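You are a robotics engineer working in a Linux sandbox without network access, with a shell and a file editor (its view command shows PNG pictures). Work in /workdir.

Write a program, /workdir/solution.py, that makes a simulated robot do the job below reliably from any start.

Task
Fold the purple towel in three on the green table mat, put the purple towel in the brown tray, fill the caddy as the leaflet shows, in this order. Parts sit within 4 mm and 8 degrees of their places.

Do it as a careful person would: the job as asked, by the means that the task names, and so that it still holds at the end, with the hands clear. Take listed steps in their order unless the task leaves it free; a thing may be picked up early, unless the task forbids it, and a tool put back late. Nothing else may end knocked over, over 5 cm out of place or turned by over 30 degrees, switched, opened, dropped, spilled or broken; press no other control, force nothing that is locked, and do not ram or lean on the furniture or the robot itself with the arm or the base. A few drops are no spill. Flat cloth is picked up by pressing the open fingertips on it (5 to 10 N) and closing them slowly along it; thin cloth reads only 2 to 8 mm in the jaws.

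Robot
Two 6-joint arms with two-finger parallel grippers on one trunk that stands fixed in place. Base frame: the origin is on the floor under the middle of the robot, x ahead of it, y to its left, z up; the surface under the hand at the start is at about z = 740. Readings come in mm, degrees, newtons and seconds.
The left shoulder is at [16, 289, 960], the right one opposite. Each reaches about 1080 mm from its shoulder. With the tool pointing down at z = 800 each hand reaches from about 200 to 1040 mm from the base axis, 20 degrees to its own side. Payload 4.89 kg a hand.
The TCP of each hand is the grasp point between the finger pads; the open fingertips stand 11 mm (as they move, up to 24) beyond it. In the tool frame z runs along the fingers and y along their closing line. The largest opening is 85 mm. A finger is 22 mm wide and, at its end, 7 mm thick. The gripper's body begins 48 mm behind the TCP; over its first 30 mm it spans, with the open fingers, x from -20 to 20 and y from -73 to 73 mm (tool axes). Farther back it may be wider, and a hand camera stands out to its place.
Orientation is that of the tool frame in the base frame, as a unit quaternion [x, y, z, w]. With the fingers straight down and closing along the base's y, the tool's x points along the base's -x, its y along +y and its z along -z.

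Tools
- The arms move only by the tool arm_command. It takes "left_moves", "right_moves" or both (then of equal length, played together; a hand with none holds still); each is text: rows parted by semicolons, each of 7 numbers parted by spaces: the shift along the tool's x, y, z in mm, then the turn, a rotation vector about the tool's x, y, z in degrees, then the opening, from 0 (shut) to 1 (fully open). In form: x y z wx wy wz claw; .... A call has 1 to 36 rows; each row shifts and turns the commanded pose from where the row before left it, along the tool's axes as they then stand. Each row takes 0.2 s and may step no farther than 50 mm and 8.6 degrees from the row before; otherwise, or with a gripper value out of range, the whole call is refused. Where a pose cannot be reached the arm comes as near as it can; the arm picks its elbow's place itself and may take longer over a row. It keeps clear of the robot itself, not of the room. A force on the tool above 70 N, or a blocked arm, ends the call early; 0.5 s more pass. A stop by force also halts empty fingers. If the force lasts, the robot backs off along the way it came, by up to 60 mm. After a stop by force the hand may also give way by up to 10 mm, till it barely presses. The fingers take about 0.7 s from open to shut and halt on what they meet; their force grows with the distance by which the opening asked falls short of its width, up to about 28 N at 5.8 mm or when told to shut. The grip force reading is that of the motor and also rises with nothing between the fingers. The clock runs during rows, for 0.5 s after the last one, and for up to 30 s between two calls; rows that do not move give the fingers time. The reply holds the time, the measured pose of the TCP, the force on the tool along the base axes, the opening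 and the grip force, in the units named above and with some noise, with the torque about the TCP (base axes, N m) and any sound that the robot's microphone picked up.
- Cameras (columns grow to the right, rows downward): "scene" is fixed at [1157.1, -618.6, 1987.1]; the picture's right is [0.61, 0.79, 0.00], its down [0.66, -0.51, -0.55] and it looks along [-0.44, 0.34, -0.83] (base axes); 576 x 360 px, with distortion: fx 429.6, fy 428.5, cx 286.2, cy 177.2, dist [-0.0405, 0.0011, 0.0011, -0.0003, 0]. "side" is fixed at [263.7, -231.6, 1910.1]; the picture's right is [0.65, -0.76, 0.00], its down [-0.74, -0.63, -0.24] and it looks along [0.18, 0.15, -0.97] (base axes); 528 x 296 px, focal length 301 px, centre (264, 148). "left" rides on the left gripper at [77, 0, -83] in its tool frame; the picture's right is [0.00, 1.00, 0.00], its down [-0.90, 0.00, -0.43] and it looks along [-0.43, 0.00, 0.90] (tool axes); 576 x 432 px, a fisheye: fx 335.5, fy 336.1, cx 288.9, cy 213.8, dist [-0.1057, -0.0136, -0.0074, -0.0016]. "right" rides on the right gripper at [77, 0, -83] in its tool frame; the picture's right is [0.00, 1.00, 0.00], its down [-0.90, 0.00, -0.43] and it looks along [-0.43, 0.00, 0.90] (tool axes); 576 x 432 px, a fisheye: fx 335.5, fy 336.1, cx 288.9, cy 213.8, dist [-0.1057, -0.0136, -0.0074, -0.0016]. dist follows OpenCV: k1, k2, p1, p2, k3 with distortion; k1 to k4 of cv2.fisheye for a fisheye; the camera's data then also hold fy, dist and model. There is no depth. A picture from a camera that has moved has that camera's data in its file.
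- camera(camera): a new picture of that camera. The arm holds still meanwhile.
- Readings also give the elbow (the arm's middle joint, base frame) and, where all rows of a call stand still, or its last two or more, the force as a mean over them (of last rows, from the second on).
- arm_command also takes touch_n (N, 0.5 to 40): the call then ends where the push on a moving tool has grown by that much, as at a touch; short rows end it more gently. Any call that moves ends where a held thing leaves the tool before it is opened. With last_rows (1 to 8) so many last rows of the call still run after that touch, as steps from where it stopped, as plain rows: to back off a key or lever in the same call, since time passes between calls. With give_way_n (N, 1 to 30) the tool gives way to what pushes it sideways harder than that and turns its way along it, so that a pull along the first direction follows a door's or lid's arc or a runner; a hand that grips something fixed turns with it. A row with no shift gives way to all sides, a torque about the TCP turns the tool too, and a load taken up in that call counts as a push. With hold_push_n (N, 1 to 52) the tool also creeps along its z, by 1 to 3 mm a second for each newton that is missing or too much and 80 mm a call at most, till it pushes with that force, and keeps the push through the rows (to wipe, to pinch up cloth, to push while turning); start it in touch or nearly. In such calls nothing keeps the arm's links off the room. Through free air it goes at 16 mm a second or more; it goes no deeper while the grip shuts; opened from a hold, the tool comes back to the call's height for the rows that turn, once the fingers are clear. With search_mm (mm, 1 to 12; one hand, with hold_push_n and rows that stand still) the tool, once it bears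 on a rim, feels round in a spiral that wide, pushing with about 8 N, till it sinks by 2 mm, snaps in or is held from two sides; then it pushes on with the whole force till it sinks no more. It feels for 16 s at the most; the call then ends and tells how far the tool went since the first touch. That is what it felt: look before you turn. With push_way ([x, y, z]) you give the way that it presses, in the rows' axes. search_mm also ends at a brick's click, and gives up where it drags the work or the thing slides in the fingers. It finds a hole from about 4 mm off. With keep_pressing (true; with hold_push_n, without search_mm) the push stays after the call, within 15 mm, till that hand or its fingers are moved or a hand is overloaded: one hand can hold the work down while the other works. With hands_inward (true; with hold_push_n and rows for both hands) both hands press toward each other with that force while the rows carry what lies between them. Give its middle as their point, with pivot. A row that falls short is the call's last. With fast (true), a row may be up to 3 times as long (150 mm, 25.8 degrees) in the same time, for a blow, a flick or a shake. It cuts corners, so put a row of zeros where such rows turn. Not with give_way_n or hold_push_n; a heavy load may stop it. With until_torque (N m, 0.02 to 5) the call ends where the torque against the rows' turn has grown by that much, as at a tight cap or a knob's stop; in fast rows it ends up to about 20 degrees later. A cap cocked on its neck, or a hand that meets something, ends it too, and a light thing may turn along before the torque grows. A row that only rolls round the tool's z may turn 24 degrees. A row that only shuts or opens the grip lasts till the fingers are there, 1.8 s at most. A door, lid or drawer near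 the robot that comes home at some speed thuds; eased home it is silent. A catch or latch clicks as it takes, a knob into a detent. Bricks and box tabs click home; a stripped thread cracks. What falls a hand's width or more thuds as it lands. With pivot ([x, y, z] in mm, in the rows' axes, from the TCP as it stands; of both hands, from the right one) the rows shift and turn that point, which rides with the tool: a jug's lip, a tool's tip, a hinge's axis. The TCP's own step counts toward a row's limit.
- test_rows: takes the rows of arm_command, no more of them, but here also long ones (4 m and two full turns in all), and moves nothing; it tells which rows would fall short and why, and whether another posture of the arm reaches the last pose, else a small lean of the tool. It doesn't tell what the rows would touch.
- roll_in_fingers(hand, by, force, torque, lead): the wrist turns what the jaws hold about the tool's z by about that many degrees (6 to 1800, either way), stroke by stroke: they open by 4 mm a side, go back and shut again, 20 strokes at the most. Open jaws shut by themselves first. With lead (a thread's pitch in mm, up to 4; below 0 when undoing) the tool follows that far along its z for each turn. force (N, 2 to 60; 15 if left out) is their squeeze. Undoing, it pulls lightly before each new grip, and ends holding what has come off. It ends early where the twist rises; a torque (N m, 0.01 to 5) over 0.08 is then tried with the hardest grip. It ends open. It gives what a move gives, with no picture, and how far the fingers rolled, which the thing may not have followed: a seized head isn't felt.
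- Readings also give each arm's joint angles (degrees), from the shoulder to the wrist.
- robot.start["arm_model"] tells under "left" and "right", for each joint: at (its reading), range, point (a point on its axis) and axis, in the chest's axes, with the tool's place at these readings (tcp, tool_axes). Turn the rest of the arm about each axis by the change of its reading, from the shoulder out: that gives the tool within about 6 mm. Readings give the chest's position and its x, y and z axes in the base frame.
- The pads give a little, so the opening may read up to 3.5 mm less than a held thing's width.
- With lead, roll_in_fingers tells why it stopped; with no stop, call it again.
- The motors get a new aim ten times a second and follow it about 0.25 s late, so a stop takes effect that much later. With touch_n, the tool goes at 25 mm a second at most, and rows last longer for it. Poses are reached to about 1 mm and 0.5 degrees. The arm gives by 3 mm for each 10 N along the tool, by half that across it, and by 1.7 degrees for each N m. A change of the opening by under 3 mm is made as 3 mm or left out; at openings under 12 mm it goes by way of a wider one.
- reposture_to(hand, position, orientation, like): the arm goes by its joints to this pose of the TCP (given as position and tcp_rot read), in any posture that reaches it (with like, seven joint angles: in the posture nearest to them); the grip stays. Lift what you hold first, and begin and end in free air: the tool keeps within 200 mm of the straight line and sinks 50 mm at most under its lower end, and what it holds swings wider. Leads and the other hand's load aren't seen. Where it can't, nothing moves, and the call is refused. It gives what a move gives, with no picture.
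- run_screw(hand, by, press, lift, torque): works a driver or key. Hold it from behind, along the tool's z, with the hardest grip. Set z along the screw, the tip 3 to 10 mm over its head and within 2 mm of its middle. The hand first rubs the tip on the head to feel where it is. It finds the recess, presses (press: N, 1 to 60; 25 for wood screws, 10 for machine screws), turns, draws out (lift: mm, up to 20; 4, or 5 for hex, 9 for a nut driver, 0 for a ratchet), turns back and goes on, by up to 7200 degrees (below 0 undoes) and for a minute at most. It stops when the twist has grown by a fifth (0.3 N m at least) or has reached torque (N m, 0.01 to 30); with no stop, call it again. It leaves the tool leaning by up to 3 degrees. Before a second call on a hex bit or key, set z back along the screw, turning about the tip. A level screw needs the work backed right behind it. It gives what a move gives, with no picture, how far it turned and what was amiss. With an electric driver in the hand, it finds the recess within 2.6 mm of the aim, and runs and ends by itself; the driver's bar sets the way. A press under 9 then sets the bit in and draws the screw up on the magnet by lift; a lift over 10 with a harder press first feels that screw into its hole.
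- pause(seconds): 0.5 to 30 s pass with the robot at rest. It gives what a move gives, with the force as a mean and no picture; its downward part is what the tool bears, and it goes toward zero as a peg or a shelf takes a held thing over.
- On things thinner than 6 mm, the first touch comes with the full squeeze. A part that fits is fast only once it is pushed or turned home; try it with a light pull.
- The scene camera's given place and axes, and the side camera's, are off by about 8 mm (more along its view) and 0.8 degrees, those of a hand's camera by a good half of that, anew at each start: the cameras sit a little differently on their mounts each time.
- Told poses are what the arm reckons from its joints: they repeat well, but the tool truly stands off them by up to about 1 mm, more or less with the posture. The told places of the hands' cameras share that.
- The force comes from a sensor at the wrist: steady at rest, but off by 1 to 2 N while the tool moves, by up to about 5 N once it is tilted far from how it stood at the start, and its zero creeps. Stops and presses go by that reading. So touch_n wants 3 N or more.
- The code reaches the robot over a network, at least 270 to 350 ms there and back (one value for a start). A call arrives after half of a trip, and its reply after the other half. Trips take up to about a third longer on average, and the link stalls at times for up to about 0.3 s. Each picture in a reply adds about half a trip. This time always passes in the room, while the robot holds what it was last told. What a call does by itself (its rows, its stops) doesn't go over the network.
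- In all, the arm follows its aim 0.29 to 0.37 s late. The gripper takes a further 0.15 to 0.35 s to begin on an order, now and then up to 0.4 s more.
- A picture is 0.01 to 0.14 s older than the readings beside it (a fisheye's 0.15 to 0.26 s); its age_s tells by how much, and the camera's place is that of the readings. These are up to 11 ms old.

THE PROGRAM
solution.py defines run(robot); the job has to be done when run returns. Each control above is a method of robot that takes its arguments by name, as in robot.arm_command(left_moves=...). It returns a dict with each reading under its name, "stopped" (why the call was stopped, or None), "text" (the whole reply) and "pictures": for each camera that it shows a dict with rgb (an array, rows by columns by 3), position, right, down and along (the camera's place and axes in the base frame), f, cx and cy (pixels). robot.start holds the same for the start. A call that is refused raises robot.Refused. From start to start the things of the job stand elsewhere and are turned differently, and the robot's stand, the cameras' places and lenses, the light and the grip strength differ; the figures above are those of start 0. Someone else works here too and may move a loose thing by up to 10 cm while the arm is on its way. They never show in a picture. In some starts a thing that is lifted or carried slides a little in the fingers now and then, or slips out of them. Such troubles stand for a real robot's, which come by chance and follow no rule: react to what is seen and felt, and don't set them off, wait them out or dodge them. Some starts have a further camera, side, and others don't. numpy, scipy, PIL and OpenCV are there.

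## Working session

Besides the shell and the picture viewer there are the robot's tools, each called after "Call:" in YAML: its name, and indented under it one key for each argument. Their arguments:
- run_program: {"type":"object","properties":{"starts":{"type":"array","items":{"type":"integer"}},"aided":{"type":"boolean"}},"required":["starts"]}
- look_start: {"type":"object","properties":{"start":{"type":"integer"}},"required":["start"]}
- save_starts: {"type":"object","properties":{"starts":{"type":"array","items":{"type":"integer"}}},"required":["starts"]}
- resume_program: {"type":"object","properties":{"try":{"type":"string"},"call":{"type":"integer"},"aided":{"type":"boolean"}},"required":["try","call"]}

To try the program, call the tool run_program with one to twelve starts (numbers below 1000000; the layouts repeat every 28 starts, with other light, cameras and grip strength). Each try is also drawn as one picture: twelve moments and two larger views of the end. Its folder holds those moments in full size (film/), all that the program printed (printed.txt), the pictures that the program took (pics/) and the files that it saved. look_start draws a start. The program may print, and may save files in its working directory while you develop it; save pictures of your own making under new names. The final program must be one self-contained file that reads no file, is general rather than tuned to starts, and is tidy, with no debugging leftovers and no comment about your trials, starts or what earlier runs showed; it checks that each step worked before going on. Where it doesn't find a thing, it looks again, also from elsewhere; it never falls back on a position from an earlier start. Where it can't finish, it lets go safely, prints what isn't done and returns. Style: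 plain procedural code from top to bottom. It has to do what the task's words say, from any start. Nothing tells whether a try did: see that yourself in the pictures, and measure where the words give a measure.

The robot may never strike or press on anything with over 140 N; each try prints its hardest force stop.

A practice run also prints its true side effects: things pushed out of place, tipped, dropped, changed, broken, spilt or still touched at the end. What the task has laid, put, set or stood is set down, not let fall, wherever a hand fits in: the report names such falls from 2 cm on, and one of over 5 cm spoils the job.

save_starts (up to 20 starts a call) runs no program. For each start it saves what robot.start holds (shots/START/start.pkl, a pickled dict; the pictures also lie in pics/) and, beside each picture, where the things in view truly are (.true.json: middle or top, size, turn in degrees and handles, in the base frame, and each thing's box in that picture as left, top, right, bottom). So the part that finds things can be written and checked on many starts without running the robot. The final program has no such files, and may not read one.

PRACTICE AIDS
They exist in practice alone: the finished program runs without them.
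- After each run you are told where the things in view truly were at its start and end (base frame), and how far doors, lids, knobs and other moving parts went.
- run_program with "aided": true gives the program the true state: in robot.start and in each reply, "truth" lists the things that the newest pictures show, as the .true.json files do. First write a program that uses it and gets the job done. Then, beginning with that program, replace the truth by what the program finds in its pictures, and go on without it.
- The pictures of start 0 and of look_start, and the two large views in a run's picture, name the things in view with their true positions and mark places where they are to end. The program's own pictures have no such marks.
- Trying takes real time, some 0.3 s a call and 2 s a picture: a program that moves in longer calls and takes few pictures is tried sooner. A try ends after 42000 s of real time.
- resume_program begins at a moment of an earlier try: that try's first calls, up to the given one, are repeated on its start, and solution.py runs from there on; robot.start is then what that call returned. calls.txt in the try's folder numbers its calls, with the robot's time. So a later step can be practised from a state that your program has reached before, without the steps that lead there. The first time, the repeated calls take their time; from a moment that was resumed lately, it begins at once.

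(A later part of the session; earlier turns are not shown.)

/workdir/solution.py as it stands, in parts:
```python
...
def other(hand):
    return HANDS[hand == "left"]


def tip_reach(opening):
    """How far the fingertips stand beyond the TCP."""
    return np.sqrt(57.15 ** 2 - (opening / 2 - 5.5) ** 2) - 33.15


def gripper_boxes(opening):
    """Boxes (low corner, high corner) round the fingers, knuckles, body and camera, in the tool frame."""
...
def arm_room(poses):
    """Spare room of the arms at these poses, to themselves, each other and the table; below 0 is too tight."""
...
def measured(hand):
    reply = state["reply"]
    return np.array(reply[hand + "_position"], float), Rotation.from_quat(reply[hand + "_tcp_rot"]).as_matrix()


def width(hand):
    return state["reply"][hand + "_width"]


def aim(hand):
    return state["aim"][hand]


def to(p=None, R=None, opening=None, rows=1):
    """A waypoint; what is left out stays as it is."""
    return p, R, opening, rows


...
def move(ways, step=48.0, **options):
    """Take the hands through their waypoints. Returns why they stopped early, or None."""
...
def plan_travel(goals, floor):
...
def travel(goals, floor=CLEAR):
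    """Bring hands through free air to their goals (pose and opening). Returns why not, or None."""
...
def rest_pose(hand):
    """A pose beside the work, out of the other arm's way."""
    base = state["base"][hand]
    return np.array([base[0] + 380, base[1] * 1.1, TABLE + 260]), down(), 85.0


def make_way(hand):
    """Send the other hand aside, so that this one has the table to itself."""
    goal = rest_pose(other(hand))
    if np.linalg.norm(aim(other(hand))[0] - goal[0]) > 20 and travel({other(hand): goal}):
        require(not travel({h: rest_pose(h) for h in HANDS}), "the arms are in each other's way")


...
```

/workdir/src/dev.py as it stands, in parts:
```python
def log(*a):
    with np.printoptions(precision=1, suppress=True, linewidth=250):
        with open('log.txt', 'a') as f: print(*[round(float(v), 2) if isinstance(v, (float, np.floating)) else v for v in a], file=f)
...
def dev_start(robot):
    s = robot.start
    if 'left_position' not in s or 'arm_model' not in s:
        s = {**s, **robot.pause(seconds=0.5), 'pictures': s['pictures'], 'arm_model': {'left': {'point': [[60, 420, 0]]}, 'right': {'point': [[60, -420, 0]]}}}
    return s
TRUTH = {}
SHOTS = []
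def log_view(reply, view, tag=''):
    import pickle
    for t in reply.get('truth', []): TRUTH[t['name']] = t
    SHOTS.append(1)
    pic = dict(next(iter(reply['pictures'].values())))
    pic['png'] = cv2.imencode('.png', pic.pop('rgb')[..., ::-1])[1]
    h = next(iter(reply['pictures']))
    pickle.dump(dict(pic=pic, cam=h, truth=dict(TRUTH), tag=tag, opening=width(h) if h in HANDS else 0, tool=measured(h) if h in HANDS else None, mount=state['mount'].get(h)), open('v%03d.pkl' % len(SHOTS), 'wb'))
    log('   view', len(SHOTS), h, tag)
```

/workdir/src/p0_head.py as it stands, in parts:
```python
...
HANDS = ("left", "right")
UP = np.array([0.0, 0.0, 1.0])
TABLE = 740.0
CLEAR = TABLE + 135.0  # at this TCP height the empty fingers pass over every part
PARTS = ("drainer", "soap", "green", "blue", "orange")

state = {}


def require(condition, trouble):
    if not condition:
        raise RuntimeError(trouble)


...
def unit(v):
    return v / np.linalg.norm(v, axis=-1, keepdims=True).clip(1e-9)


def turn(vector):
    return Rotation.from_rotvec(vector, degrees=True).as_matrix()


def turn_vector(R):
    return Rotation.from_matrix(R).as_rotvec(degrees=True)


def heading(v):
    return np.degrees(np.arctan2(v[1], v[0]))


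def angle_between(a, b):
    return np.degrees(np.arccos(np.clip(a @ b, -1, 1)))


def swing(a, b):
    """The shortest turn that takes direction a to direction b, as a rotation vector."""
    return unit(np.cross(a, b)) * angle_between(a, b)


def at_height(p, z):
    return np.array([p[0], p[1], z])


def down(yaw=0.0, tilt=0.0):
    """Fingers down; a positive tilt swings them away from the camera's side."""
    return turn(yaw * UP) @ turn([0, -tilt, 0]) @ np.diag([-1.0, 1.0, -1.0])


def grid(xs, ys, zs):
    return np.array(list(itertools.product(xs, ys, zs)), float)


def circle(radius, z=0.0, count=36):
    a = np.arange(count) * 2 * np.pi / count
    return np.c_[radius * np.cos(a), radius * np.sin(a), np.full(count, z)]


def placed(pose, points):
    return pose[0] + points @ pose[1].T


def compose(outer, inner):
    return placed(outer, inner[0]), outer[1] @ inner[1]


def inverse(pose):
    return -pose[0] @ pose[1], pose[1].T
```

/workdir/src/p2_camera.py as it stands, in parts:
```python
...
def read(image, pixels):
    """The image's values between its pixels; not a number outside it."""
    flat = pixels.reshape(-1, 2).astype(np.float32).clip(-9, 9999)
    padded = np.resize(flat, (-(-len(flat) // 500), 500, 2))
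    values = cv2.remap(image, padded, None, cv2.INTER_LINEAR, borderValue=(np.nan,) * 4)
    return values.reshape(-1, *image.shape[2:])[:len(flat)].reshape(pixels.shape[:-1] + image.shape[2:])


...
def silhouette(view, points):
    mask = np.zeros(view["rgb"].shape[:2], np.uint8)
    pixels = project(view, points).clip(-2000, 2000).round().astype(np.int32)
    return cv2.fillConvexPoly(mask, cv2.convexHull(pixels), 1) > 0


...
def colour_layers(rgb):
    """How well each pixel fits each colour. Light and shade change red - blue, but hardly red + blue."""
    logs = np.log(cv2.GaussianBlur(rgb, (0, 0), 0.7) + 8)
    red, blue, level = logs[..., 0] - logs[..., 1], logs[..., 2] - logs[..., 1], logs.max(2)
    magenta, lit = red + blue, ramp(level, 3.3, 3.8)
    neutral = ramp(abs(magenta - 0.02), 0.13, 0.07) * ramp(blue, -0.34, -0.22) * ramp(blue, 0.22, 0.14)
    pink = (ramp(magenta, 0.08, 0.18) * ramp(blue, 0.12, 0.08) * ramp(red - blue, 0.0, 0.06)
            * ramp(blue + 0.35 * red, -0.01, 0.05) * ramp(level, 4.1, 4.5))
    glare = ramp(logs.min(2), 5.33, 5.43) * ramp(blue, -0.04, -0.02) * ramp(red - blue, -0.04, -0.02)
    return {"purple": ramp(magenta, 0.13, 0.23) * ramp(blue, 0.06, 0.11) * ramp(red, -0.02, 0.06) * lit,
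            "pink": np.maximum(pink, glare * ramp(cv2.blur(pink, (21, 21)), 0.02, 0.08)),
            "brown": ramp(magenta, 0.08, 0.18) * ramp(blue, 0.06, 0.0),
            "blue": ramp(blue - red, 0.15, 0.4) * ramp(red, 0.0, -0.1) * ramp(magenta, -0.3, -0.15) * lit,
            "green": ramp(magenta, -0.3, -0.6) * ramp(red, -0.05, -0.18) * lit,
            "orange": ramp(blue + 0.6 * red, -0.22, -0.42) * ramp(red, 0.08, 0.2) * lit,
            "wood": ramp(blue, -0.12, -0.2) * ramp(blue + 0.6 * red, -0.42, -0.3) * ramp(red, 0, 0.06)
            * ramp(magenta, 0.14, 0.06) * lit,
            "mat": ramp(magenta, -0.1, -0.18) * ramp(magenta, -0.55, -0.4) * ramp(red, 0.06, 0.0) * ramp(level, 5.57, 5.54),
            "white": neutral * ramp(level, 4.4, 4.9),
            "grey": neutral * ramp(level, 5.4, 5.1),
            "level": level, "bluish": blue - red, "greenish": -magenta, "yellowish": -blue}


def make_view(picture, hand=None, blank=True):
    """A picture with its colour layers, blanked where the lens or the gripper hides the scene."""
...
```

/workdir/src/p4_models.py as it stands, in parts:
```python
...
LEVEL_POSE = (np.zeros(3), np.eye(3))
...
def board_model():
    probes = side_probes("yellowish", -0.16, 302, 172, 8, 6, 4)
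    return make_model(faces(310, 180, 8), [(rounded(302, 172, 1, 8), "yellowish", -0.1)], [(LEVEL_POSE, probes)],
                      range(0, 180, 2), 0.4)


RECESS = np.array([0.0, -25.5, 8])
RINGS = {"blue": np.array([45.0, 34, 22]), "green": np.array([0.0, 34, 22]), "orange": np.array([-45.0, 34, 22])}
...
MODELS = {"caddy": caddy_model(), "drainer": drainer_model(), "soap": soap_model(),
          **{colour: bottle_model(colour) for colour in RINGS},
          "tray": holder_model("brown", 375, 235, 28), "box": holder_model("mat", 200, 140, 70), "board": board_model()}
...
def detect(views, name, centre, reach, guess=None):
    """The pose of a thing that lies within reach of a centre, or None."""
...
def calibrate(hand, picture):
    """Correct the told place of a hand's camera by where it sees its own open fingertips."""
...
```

View /tmp/m.jpg

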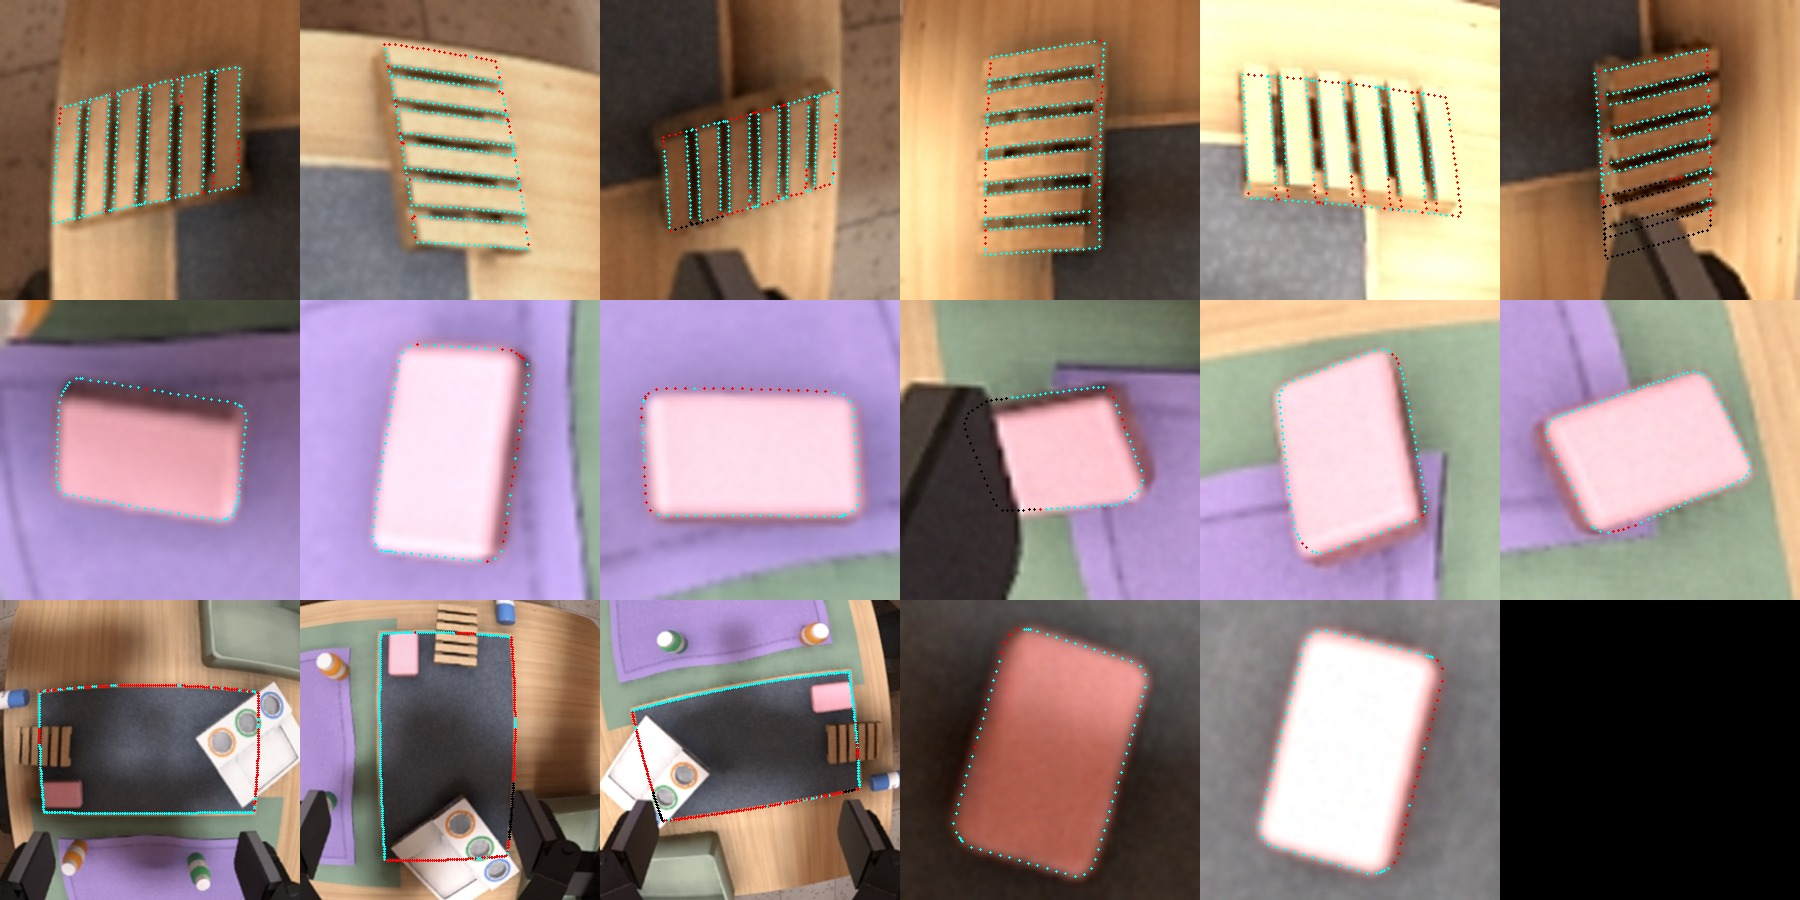

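```bash
cd /workdir && sed -i 's/302, 172/299, 169/g' src/p4_models.py && sed -i 's/ramp(blue + 0.35 \* red, -0.01, 0.05) \* ramp(level, 4.1, 4.5)/ramp(blue + 0.35 * red, -0.03, 0.04) * ramp(level, 3.7, 4.1)/' src/p2_camera.py && cat > src/p5_look.py <<'E'
# ---------------------------------------------------------------- looking

def picture(hand):
    reply = state["robot"].camera(camera=hand)
    if width(hand) > 84 and state["mount proof"][hand] < 0.79:
        calibrate(hand, reply["pictures"][hand])
    log_view(reply)  #DEV
    return make_view(reply["pictures"][hand], hand)


def look(hand, target, distance, yaw, tilt):
    """Picture a target from about this distance, yaw and tilt. Returns a list of that view, or an empty one."""
    changes = sorted(itertools.product(range(-90, 91, 15), range(-40, 41, 10)), key=lambda c: abs(c[0]) + 2 * abs(c[1]))
    for yaw_change, tilt_change in changes:
        R = down(yaw + yaw_change, tilt + tilt_change)
        sight = R @ unit(np.array([-0.22, 0, 1]))
        p = target - distance * sight - R @ (77, 0, -83)
        goal = {hand: (p + sight * max(0, CLEAR - p[2]) / sight[2], R, 85.0)}
        if -46 < tilt + tilt_change < 36 and arm_room({**state["aim"], **goal}) > 5 and plan_travel(goal, CLEAR):
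            travel(goal)
            return [picture(hand)]
    return []


def middle(name):
    return placed(state["things"][name], MODELS[name]["body"].mean(0))


def note(name, pose):
    """Remember where a thing was found, if it was."""
    if pose:
        state["things"][name] = pose
    return bool(pose)


def track(views, name, reach=130):
    """Find a thing again, about where it was last seen."""
    return bool(views) and note(name, detect(views, name, middle(name), (reach, reach), state["things"][name]))


def overview(centre):
    make_way("left")
    return [view for shift, yaw, tilt in (((0, 20, 0), -90, -12), ((-50, 0, 0), 0, -20), ((0, -20, 0), 80, -8))
            for view in look("left", centre + shift, 400, yaw, tilt)]


def search(name, centre):
    """Look for a thing about a place, then farther and farther from it, with either hand."""
    for shift in ((0, 0, 0), (-60, -250, 0), (-60, 200, 0), (0, -500, 0), (0, 450, 0)):
        target = at_height(centre, TABLE) + shift
        hand = min(HANDS, key=lambda h: abs(target[1] + 100 - state["base"][h][1]))
        make_way(hand)
        views = []
        for yaw in (-70, 70, 0):
            views += look(hand, target, 400, yaw, -10)
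            if len(views) > (name in PARTS) and note(name, detect(views, name, target, (300, 260))):
                return
    require(False, f"the {TITLES.get(name, name)} was not found")


def caddy_views():
    make_way("left")
    yaws = sorted((-80, 40), key=lambda yaw: abs(yaw - heading(-aim("left")[1][:, 0])))
    return [view for yaw in yaws for view in look("left", middle("caddy"), 240, yaw, 5)]


def survey(centre):
    """Find the caddy, true up the left camera on its rings, and find the parts and what stands near them."""
    views = overview(centre)
    if not any(note("caddy", detect([view], "caddy", centre, (300, 260))) for view in views):
        search("caddy", centre)
    close = caddy_views()
    state["mount proof"]["left"] = 1.0
    note("caddy", fit(close + views, MODELS["caddy"], state["things"]["caddy"], np.eye(6) * 8, tune_mount=True)[0])
    log("mount", state["mount"]["left"].round(2).tolist()); log_found("caddy", state["things"]["caddy"])  #DEV
    for name in PARTS + ("board",):
        note(name, detect(views, name, centre, (300, 260)))
    if "board" not in state["things"]:
        search("board", centre)
    beyond = at_height(middle("board"), TABLE) + (60, 190, 0)
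    views = look("left", beyond, 400, -90, -12)
    note("box", views and detect(views, "box", beyond, (220, 90)))
    for name in PARTS:
        if name not in state["things"]:
            note(name, views and detect(views, name, beyond, (300, 160)))
E
cat > src/p6_parts.py <<'E'
# ---------------------------------------------------------------- room round the gripper

def bodies(*left_out):
    return np.vstack([placed(pose, MODELS[name]["body"]) for name, pose in state["things"].items()
                      if name not in left_out])


def hand_gap(pose, opening, points):
    """The least distance from the gripper to any of these points."""
    boxes = gripper_boxes(opening)
    near = placed(inverse(pose), points[np.linalg.norm(points - pose[0], axis=1) < 190])
    outside = np.maximum(boxes[:, :1] - near, near - boxes[:, 1:])
    return (np.linalg.norm(outside.clip(0), axis=2) + outside.max(2).clip(None, 0)).min(initial=99)


def height_above_table(pose, opening):
    return pose[0][2] + (gripper_boxes(opening) * pose[1][2]).min(1).sum(1).min() - TABLE


def backed(pose, distance):
    return pose[0] - distance * pose[1][:, 2], pose[1]


def hover(pose):
    """The pose from which the hand comes straight in."""
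    return backed(pose, max(70, (CLEAR - pose[0][2]) / -pose[1][2, 2]))


def cheapest(options, hands, name, passed=()):
    """Of options (cost, tool pose, width, opening, ...) the best one with room for arm and gripper, and its hand."""
    everything, loose = bodies(name), bodies(name, "board", *passed)
    best, least = (None, None), np.inf
    for option in sorted(options, key=lambda option: option[0]):
        cost, pose, closed, opening = option[:4]
        if cost >= least:
            break
        for hand in hands:
            room = min(arm_room({hand: p, other(hand): rest_pose(other(hand))}) for p in (pose, hover(pose)))
            if room < 0 or height_above_table(pose, closed) < 1 or hand_gap(pose, closed, everything) < 0.5:
                continue
            gap = min(hand_gap(backed(pose, distance), opening, loose) for distance in (0, 35, 70))
            total = cost + 60 * (hand != hands[0]) + 3 * max(0, 14 - gap) + 0.5 * max(0, 20 - room)
            if gap > 2 and total < least:
                best, least = (hand, option), total
    return best


# ---------------------------------------------------------------- picking up

def stands(pose):
    return pose[1][2, 2] > 0.7


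def grasps(name):
    """Ways to take a part as it lies: (cost, tool pose, width between the pads, opening)."""
    pose = state["things"][name]
    across, axis = pose[1][:, 1], pose[1][:, 2]
    leans = {0: 0, 12: 15, -12: 15, 25: 40, -25: 40}
    if name not in RINGS:
        sides = [(across, 52)] if name == "drainer" else [(across, 36), (pose[1][:, 0], 56)]
        holds = [(placed(pose, (9 if name == "drainer" else 6) * UP), axis, sign * y, closed, leans)
                 for y, closed in sides for sign in (1, -1)]
    elif stands(pose):
        holds = [(placed(pose, 30 * UP), axis, turn(yaw * axis) @ across, 26, leans) for yaw in range(0, 360, 15)]
    else:
        y = unit(np.cross(UP, axis))
        up = np.cross(axis, y)
        leans = {50: 0, 42: 10, 25: 160, 0: 150, -25: 160}
        holds = [(placed(pose, 32 * UP) - depth * up, up, sign * y, 26,
                  {sign * lean: cost + 5 * (8 - depth) for lean, cost in leans.items()})
                 for sign in (1, -1) for depth in (8, 4)]
    options = []
    for tips, up, y, closed, leans in holds:
        for lean, cost in leans.items():
            z = turn(lean * y) @ -up
            R = np.c_[np.cross(y, z), y, z]
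            p = tips + 11 * abs(np.sin(np.radians(lean))) * up - tip_reach(closed) * z
            cost += 0.08 * abs(heading(-R[:, 0]) + 20) + 0.3 * closed
            cost += 80 * sum(angle_between(y, failed) < 25 for failed in state["failed"][name])
            options += [(cost + extra, (p, R), closed, closed + spare) for spare, extra in ((22, 0), (10, 15))]
    return options


def reach_in(hand, pose, opening, slow):
    """Come along the fingers to a pose, the last part slowly. Returns how far short of it a touch came."""
    touched = move({hand: [to(*backed(pose, slow), opening, 3)]}, 14)
    touched = touched or move({hand: [to(*pose)]}, 2.5, touch_n=5)
    return (pose[0] - measured(hand)[0]) @ pose[1][:, 2] if touched else 0.0


def withdraw(hand, opening):
    """Open the fingers that far and draw them straight out."""
    pose = aim(hand)[:2]
    move({hand: [to(opening=opening), to(rows=2), to(*backed(pose, 12), rows=3), to(*hover(pose))]}, 25)


def squared_grip(name, grip):
    """A part's pose in the tool frame once the pads have centred and squared it."""
    p, R = grip
    centre = MODELS[name]["body"].mean(0)
    if name in RINGS:
        R = turn(swing(R[:, 2], unit(R[:, 2] * (1, 0, 1)))) @ R
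    else:
        side = R[:, abs(R[1]).argmax()]
        R = turn(swing(side, np.array([0, np.sign(side[1]), 0]))) @ R
    return placed(grip, centre) * (1, 0, 1) - R @ centre, R


def pick(name):
    """Take a part. Returns the hand, the part's pose in its tool frame and its width there; or None."""
    hand, option = cheapest(grasps(name), HANDS, name)
    if not hand:
        return None
    log("PICK", name, hand, option[0], option[1][1][:, 2], heading(-option[1][1][:, 0]), option[2:])  #DEV
    make_way(hand)
    yaw = heading(np.cross(option[1][1][:, 1], UP))
    views = look(hand, middle(name), 200, yaw, -30) + look(hand, middle(name), 190, yaw, 8)
    expected = middle(name)
    if not track(views, name):
        search(name, expected)
        return None
    hand, option = cheapest(grasps(name), [hand], name)
    if not hand or np.linalg.norm(middle(name) - expected) > 25:
        return None
    _, pose, closed, opening = option
    if travel({hand: (*hover(pose), opening)}):
        return None
    short = reach_in(hand, pose, opening, 14)
    if short < 3:
        move({hand: [to(opening=closed + 4, rows=2), to(opening=closed - 9, rows=4), to(rows=3)]})
    if short >= 3 or not closed - 5 < width(hand) < closed + 2:
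        log("GRASP FAILED", short, width(hand))  #DEV
        state["failed"][name].append(pose[1][:, 1])
        withdraw(hand, opening)
        return None
    state["held"][hand] = name
    return hand, squared_grip(name, compose(inverse(measured(hand)), state["things"][name])), closed


# ---------------------------------------------------------------- putting down

def homes(name):
    """The poses that the leaflet gives a part, with their costs."""
    caddy = state["things"]["caddy"]
    if name in RINGS:
        return [(0, compose(caddy, (RINGS[name] - 17 * UP, turn(yaw * UP)))) for yaw in range(0, 360, 15)]
    return [(0, compose(caddy, (RECESS + 16 * (name == "soap") * UP, turn(yaw * UP)))) for yaw in (0, 180)]


def in_the_way(points):
    return state["lanes"] is not None and state["lanes"].query(points)[0].min() < 14


def free_spots(name):
    """Roomy places to park a part, on the board or on the table beside it, with their costs."""
    board, pose, body = state["things"]["board"], state["things"][name], MODELS[name]["body"]
    neighbours, radius = cKDTree(bodies(name, "board")[:, :2]), np.linalg.norm(body[:, :2], axis=1).max()
    spots = []
    for spot in grid(range(-130, 131, 13), range(-156, 157, 13), [0]):
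        inside = min(155 - abs(spot[0]), 90 - abs(spot[1]))
        p = placed(board, spot + 8 * UP * (inside > 0))
        room = neighbours.query(p[:2])[0] - radius
        flat = inside > 6 + 0.7 * radius or (inside < -8 - radius and p[1] > board[0][1])
        reached = min(arm_room({"left": (p + 45 * UP, down(yaw))}) for yaw in (-90, 0)) > 10
        if flat and room > 14 and reached and not in_the_way(np.vstack([p + circle(radius + 4, z) for z in (0, body[:, 2].max())])):
            spots.append((max(0, 45 - room) + 0.03 * np.linalg.norm(p - pose[0]) + 12 * (inside < 0), p))
    lying = MODELS[name]["patterns"][-1][0]
    return [(cost + extra, compose((p, turn(yaw * UP)), rest)) for cost, p in sorted(spots, key=lambda s: s[0])[:40]
            for extra, rest in [(0, LEVEL_POSE)] + [(150, as_it_lies(pose, lying))] * (not stands(pose))
            for yaw in range(0, 360, 30)]


def as_it_lies(pose, lying):
    """A lying bottle's resting pose, rolled about its axis as it is now."""
    R = turn(-heading(pose[1][:, 2]) * UP) @ pose[1]
    return lying[0], turn(swing(R[:, 2], lying[1][:, 2])) @ R


def choose_place(name, hand, grip, closed, targets, passed=()):
    """The best of these poses for a held part, and the opening to let it go with."""
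    options = []
    for cost, target in targets:
        pose = compose(target, inverse(grip))
        lean = angle_between(pose[1][:, 2], -UP)
        cost += 0.2 * lean + 0.05 * np.linalg.norm(turn_vector(aim(hand)[1].T @ pose[1]))
        if lean < 53:
            options.append((cost, pose, closed, closed + 10, target))
    option = cheapest(options, [hand], name, passed)[1]
    return option and option[4]


def carry(name, hand, grip, goal):
    """Bring a held part to a pose, no higher than it takes to pass over the others. True if it's still held."""
    goals, others, held = {hand: (*goal, aim(hand)[2])}, bodies(name), placed(grip, MODELS[name]["body"])
    tree, squeezed = cKDTree(others), width(hand)
    for floor in np.arange(aim(hand)[0][2] + 25, CLEAR + 60, 10):
        routes = plan_travel(goals, floor)
        if routes and all(tree.query(placed(pose, held))[0].min() > 16 and hand_gap(pose, squeezed, others) > 10
                          and placed(pose, held)[:, 2].min() > TABLE + 22 for pose in routes[hand][1:]):
            break
    return not travel(goals, floor) and width(hand) > squeezed - 3


def without_part(view, name, pose):
    """A view with the held part blanked out."""
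    hidden = silhouette(view, placed(pose, MODELS[name]["body"]))
    return dict(view, rgb=np.where(hidden[..., None], np.float32(np.nan), view["rgb"]))


def recheck(name, hand, grip, target, at_home):
    """Look at the part in the fingers and at the caddy under it. Returns grip and target, or None if amiss."""
    view, tool = picture(hand), measured(hand)
    x, y, z = tool[1].T
    pose = compose(tool, grip)
    lever = np.radians(np.cross(y, pose[0] - tool[0] - 12 * z))
    freedom = np.c_[np.r_[x, 0, 0, 0], np.r_[0.3 * y, 0, 0, 0], np.r_[2 * z, 0, 0, 0], np.r_[2 * lever, 2 * y]]
    seen, share = fit([view], MODELS[name], pose, freedom, (6, 3, 1.5, 0.8))
    log("   in hand", share, (seen[0] - pose[0]) @ tool[1], turn_vector(seen[1] @ pose[1].T) @ tool[1]); log_found(name, pose, "felt"); log_found(name, seen, "seen")  #DEV
    if share > 0.4:
        grip = compose(inverse(tool), seen)
    if at_home:
        caddy = state["things"]["caddy"]
        found, share = fit([without_part(view, name, seen)], MODELS["caddy"], caddy,
                           np.diag([2, 2, 0.1, 0.1, 0.1, 1]), (4, 2, 1))
        log("   caddy under it", share, found[0] - caddy[0]); log_found("caddy", found)  #DEV
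        if share < 0.35:
            return None
        state["things"]["caddy"], target = found, compose(found, compose(inverse(caddy), target))
    return grip, target


def set_down(name, hand, grip, closed, target, at_home):
    """Lower the held part till it bears on its place, feeling for the seat if it lands on a rim, and let go."""
    pose = compose(target, inverse(grip))
    normal = state["things"]["caddy"][1][:, 2] if at_home else UP
    rim = at_home * (17 if name in RINGS else 5 * (name == "drainer"))
    move({hand: [to(pose[0] + (rim + 7) * normal, pose[1], rows=2), to(rows=2)]}, 14)
    touched = move({hand: [to(pose[0] - (3 if at_home else 9) * normal)]}, 2, touch_n=4)
    high = (measured(hand)[0] - pose[0]) @ normal
    log("   set down", bool(touched), high)  #DEV
    if touched and rim and high > 0.6 * rim:
        move({hand: [to(rows=3)]}, hold_push_n=6, search_mm=4, push_way=list(-normal @ pose[1]))
        log("   searched", (measured(hand)[0] - pose[0]))  #DEV
    state["things"][name] = compose(measured(hand), grip)
    move({hand: [to(measured(hand)[0] + 0.2 * normal)]})
    withdraw(hand, closed + (3.5 if at_home and name == "drainer" else 10))
    state["held"][hand] = None


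def shift_part(name, to_home):
    """One attempt to bring a part home or to a free spot. A lying bottle is first stood on a free spot."""
    was_standing, hold = stands(state["things"][name]), pick(name)
    if not hold:
        return
    hand, grip, closed = hold
    target = to_home and was_standing and choose_place(name, *hold, homes(name), ("caddy", "drainer"))
    for at_home in (True, False)[not target:]:
        target = target if at_home else choose_place(name, *hold, free_spots(name)) or state["things"][name]
        pose = compose(target, inverse(grip))
        log("PLACE", name, at_home, target[0], pose[1][:, 2], heading(-pose[1][:, 0]))  #DEV
        if not carry(name, hand, grip, (pose[0] + (36 if at_home and name in RINGS else 28) * UP, pose[1])):
            break
        checked = recheck(name, hand, grip, target, at_home)
        if checked:
            set_down(name, hand, checked[0], closed, checked[1], at_home)
            return
    log("CARRY FAILED")  #DEV
    state["things"][name] = compose(measured(hand), grip)
    let_go(hand)


def let_go(hand):
    """Set down whatever the hand holds, open it and raise it."""
    if state["held"][hand] and width(hand) > aim(hand)[2] + 2:
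        move({hand: [to(at_height(aim(hand)[0], TABLE + 20))]}, 4, touch_n=5)
    withdraw(hand, min(85, width(hand) + 16))
    state["held"][hand] = None


def is_home(name):
    p, R = compose(inverse(homes(name)[0][1]), state["things"][name])
    twist = 0 if name in RINGS else abs((heading(R[:, 0]) + 90) % 180 - 90)
    log("   home?", name, p, angle_between(R[:, 2], UP), twist)  #DEV
    return np.hypot(p[0], p[1]) < 3.4 and abs(p[2]) < 4 and max(twist, angle_between(R[:, 2], UP)) < 6.5


def fill_caddy():
    for count, name in enumerate(PARTS):
        if name not in state["things"]:
            search(name, middle("board"))
        for _ in range(6):
            shift_part(name, True)
            if np.linalg.norm(middle(name) - middle("caddy")) < 90:
                views = caddy_views()
                track(views, "caddy")
                if track(views, name, 40) and is_home(name):
                    break
E
cat > src/p8_run.py <<'E'
# ---------------------------------------------------------------- the job

def begin(robot):
    start = robot.start
    start = dev_start(robot)  #DEV
    chest, axes = np.array(start["chest position"]), np.array(start["chest axes"])
    state.clear()
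    state.update(robot=robot, reply=start, things={}, lanes=None, failed={name: [] for name in PARTS})
    state["base"] = {hand: chest + np.array(start["arm_model"][hand]["point"][0]) @ axes for hand in HANDS}
    state["aim"] = {hand: (*measured(hand), min(width(hand), 85.0)) for hand in HANDS}
    state["held"] = dict.fromkeys(HANDS)
    state["mount"] = {hand: np.zeros(6) for hand in HANDS}
    state["mount proof"] = dict.fromkeys(HANDS, 0.5)
E
cat > dev/t_parts.py <<'E'
def run(robot):
    begin(robot)
    for t in robot.start['truth']: TRUTH[t['name']] = t
    m = np.array(TRUTH['green table mat']['top'])
    survey(m + (-20, 335, 0))
    fill_caddy()
    final_report()
E
python3 - <<'E'
s=open('src/dev.py').read()
s=s.replace("def log_view(reply, view, tag=''):","def log_view(reply, view=None, tag=''):")
s=s.replace("mount=state['mount'].get(h))","mount=state['mount'].get(h), things=dict(state['things']))")
s+='''NAMES = dict(caddy='white soap caddy', drainer='slatted drainer', soap='pink soap', orange='small orange bottle', green='small green bottle', blue='small blue bottle', board='caddy board', tray='brown tray', box='green linen box')
MID = dict(caddy=11, drainer=8, soap=9.5, orange=36, green=36, blue=36, board=4, tray=14, box=35)
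def log_found(name, pose, tag='found'):
    t = TRUTH.get(NAMES[name])
    if pose is None: return log('   NOT FOUND', name, t and t['centre'])
    c = placed(pose, MID[name] * UP); tilt = angle_between(pose[1][:, 2], UP)
    log('   ' + tag, name, c, 'tilt', tilt, 'yaw', heading(pose[1][:, 0]), *(['ERR', c - t['centre'], 'dtilt', tilt - t['tilt'], 'dyaw', 0 if name in RINGS else (heading(pose[1][:, 0]) - t['yaw'] + 45) % 90 - 45] if t else []))
def final_report():
    if NAMES['caddy'] in TRUTH:
        c = TRUTH[NAMES['caddy']]
        for n in PARTS:
            t = TRUTH[NAMES[n]]; log('FINAL', n, (np.array(t['centre']) - c['centre']) @ turn(c['yaw'] * UP), 'tilt', t['tilt'], c['tilt'], 'yaw', (t['yaw'] - c['yaw'] + 90) % 180 - 90)
'''
open('src/dev.py','w').write(s)
s=open('src/p0_head.py').read()
s=s.replace('\nstate = {}','TITLES = {colour: colour + " bottle" for colour in PARTS[2:]}\n\nstate = {}')
open('src/p0_head.py','w').write(s)
E
cat > dev/build.py <<'E'
# build.py [final | extra dev file]
import sys,glob,re
final=sys.argv[1:]==['final']
fs=sorted(glob.glob('/workdir/src/p*.py'))
if not final: fs=fs[:1]+['/workdir/src/dev.py']+fs[1:]+['/workdir/dev/%s.py'%a for a in sys.argv[1:]]
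t='\n\n\n'.join(open(f).read().strip('\n') for f in fs)+'\n'
if final: t=''.join(l for l in t.splitlines(True) if '#DEV' not in l)
compile(t,'s','exec'); open('/workdir/solution.py','w').write(t); print(len(t.splitlines()),'lines')
E
python3 dev/build.py t_parts
```

```text
1061 lines
```

Call:
run_program:
  starts: [50,38]
  aided: true

```text
start 50: the program ran to its end; ended at 568 s after 258 calls; force stops 0; side effects: none; picture: runs/020_start50/film.png
truly, at the start (base frame, mm): purple towel middle [555.0, -109.0, 743.0], its own corners [[399.0, -333.0, 744.0], [697.0, -336.0, 743.0], [705.0, 106.0, 745.0], [407.0, 109.0, 743.0]], 100% lying open; green table mat top [555.0, -110.0, 740.0], turned -90.0 degrees; tray top [546.0, -528.0, 745.0], turned -95.0 degrees; white soap caddy middle [632.0, 235.0, 759.0], turned -90.0 degrees; slatted drainer middle [421.0, 326.0, 756.0], turned 124.0 degrees; pink soap middle [437.0, 120.0, 756.0], turned 109.0 degrees; small orange bottle middle [524.0, 77.0, 781.0], turned -38.0 degrees; small green bottle middle [521.0, 171.0, 784.0], turned 78.0 degrees; small blue bottle middle [532.0, 263.0, 784.0], turned -118.0 degrees; caddy board middle [540.0, 235.0, 744.0], turned -90.0 degrees; brown tray middle [546.0, -528.0, 754.0], turned -95.0 degrees; green linen box middle [706.0, 420.0, 775.0], turned -95.0 degrees
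truly, at the end (base frame, mm): purple towel middle [555.0, -109.0, 743.0], its own corners [[399.0, -333.0, 744.0], [697.0, -336.0, 743.0], [705.0, 106.0, 745.0], [407.0, 109.0, 743.0]], 100% lying open; green table mat top [555.0, -110.0, 740.0], turned -90.0 degrees; tray top [546.0, -528.0, 745.0], turned -95.0 degrees; white soap caddy middle [634.0, 230.0, 759.0], turned -95.0 degrees; slatted drainer middle [609.0, 233.0, 765.0], turned 86.0 degrees; pink soap middle [607.0, 231.0, 782.0], turned 86.0 degrees; small orange bottle middle [671.0, 273.0, 793.0], turned -89.0 degrees; small green bottle middle [668.0, 227.0, 793.0], turned 74.0 degrees; small blue bottle middle [665.0, 183.0, 793.0], turned 149.0 degrees; caddy board middle [540.0, 235.0, 744.0], turned -90.0 degrees; green linen box middle [706.0, 420.0, 775.0], turned -95.0 degrees; brown tray middle [546.0, -528.0, 754.0], turned -95.0 degrees; leaflet middle [917.0, -28.0, 873.0], turned -87.0 degrees; banded pack of pillowcases middle [478.0, -886.0, 967.0], turned 179.0 degrees; banded pack of pillowcases middle [478.0, -886.0, 932.0], turned -178.0 degrees; banded pack of pillowcases middle [477.0, -886.0, 897.0], turned -178.0 degrees

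start 38: the program ran to its end; ended at 489 s after 230 calls; force stops 0; side effects: none; picture: runs/020_start38/film.png
truly, at the start (base frame, mm): purple towel middle [555.0, -159.0, 743.0], its own corners [[399.0, -383.0, 744.0], [697.0, -386.0, 743.0], [705.0, 56.0, 745.0], [407.0, 59.0, 743.0]], 100% lying open; green table mat top [555.0, -160.0, 740.0], turned -90.0 degrees; tray top [579.0, -542.0, 745.0], turned -84.0 degrees; white soap caddy middle [674.0, 206.0, 759.0], turned -159.0 degrees; slatted drainer middle [386.0, 88.0, 753.0], turned -77.0 degrees; pink soap middle [534.0, 27.0, 755.0], turned 73.0 degrees; small orange bottle middle [461.0, 115.0, 761.0], turned 4.0 degrees; small green bottle middle [543.0, 100.0, 784.0], turned -172.0 degrees; small blue bottle middle [455.0, 315.0, 753.0], turned 0.0 degrees; caddy board middle [540.0, 185.0, 744.0], turned -90.0 degrees; brown tray middle [579.0, -542.0, 754.0], turned -84.0 degrees; green linen box middle [693.0, 376.0, 775.0], turned -90.0 degrees
truly, at the end (base frame, mm): purple towel middle [555.0, -159.0, 743.0], its own corners [[399.0, -383.0, 744.0], [697.0, -386.0, 743.0], [705.0, 56.0, 745.0], [407.0, 59.0, 743.0]], 100% lying open; green table mat top [555.0, -160.0, 740.0], turned -90.0 degrees; tray top [579.0, -542.0, 745.0], turned -84.0 degrees; white soap caddy middle [672.0, 208.0, 759.0], turned -160.0 degrees; slatted drainer middle [664.0, 231.0, 765.0], turned -161.0 degrees; pink soap middle [664.0, 230.0, 782.0], turned 20.0 degrees; small orange bottle middle [726.0, 191.0, 793.0], turned 69.0 degrees; small green bottle middle [683.0, 175.0, 793.0], turned 167.0 degrees; small blue bottle middle [640.0, 160.0, 793.0], turned 75.0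 degrees; caddy board middle [540.0, 185.0, 744.0], turned -90.0 degrees; green linen box middle [693.0, 376.0, 775.0], turned -90.0 degrees; brown tray middle [579.0, -542.0, 754.0], turned -84.0 degrees; leaflet middle [896.0, -44.0, 873.0], turned -92.0 degrees
```

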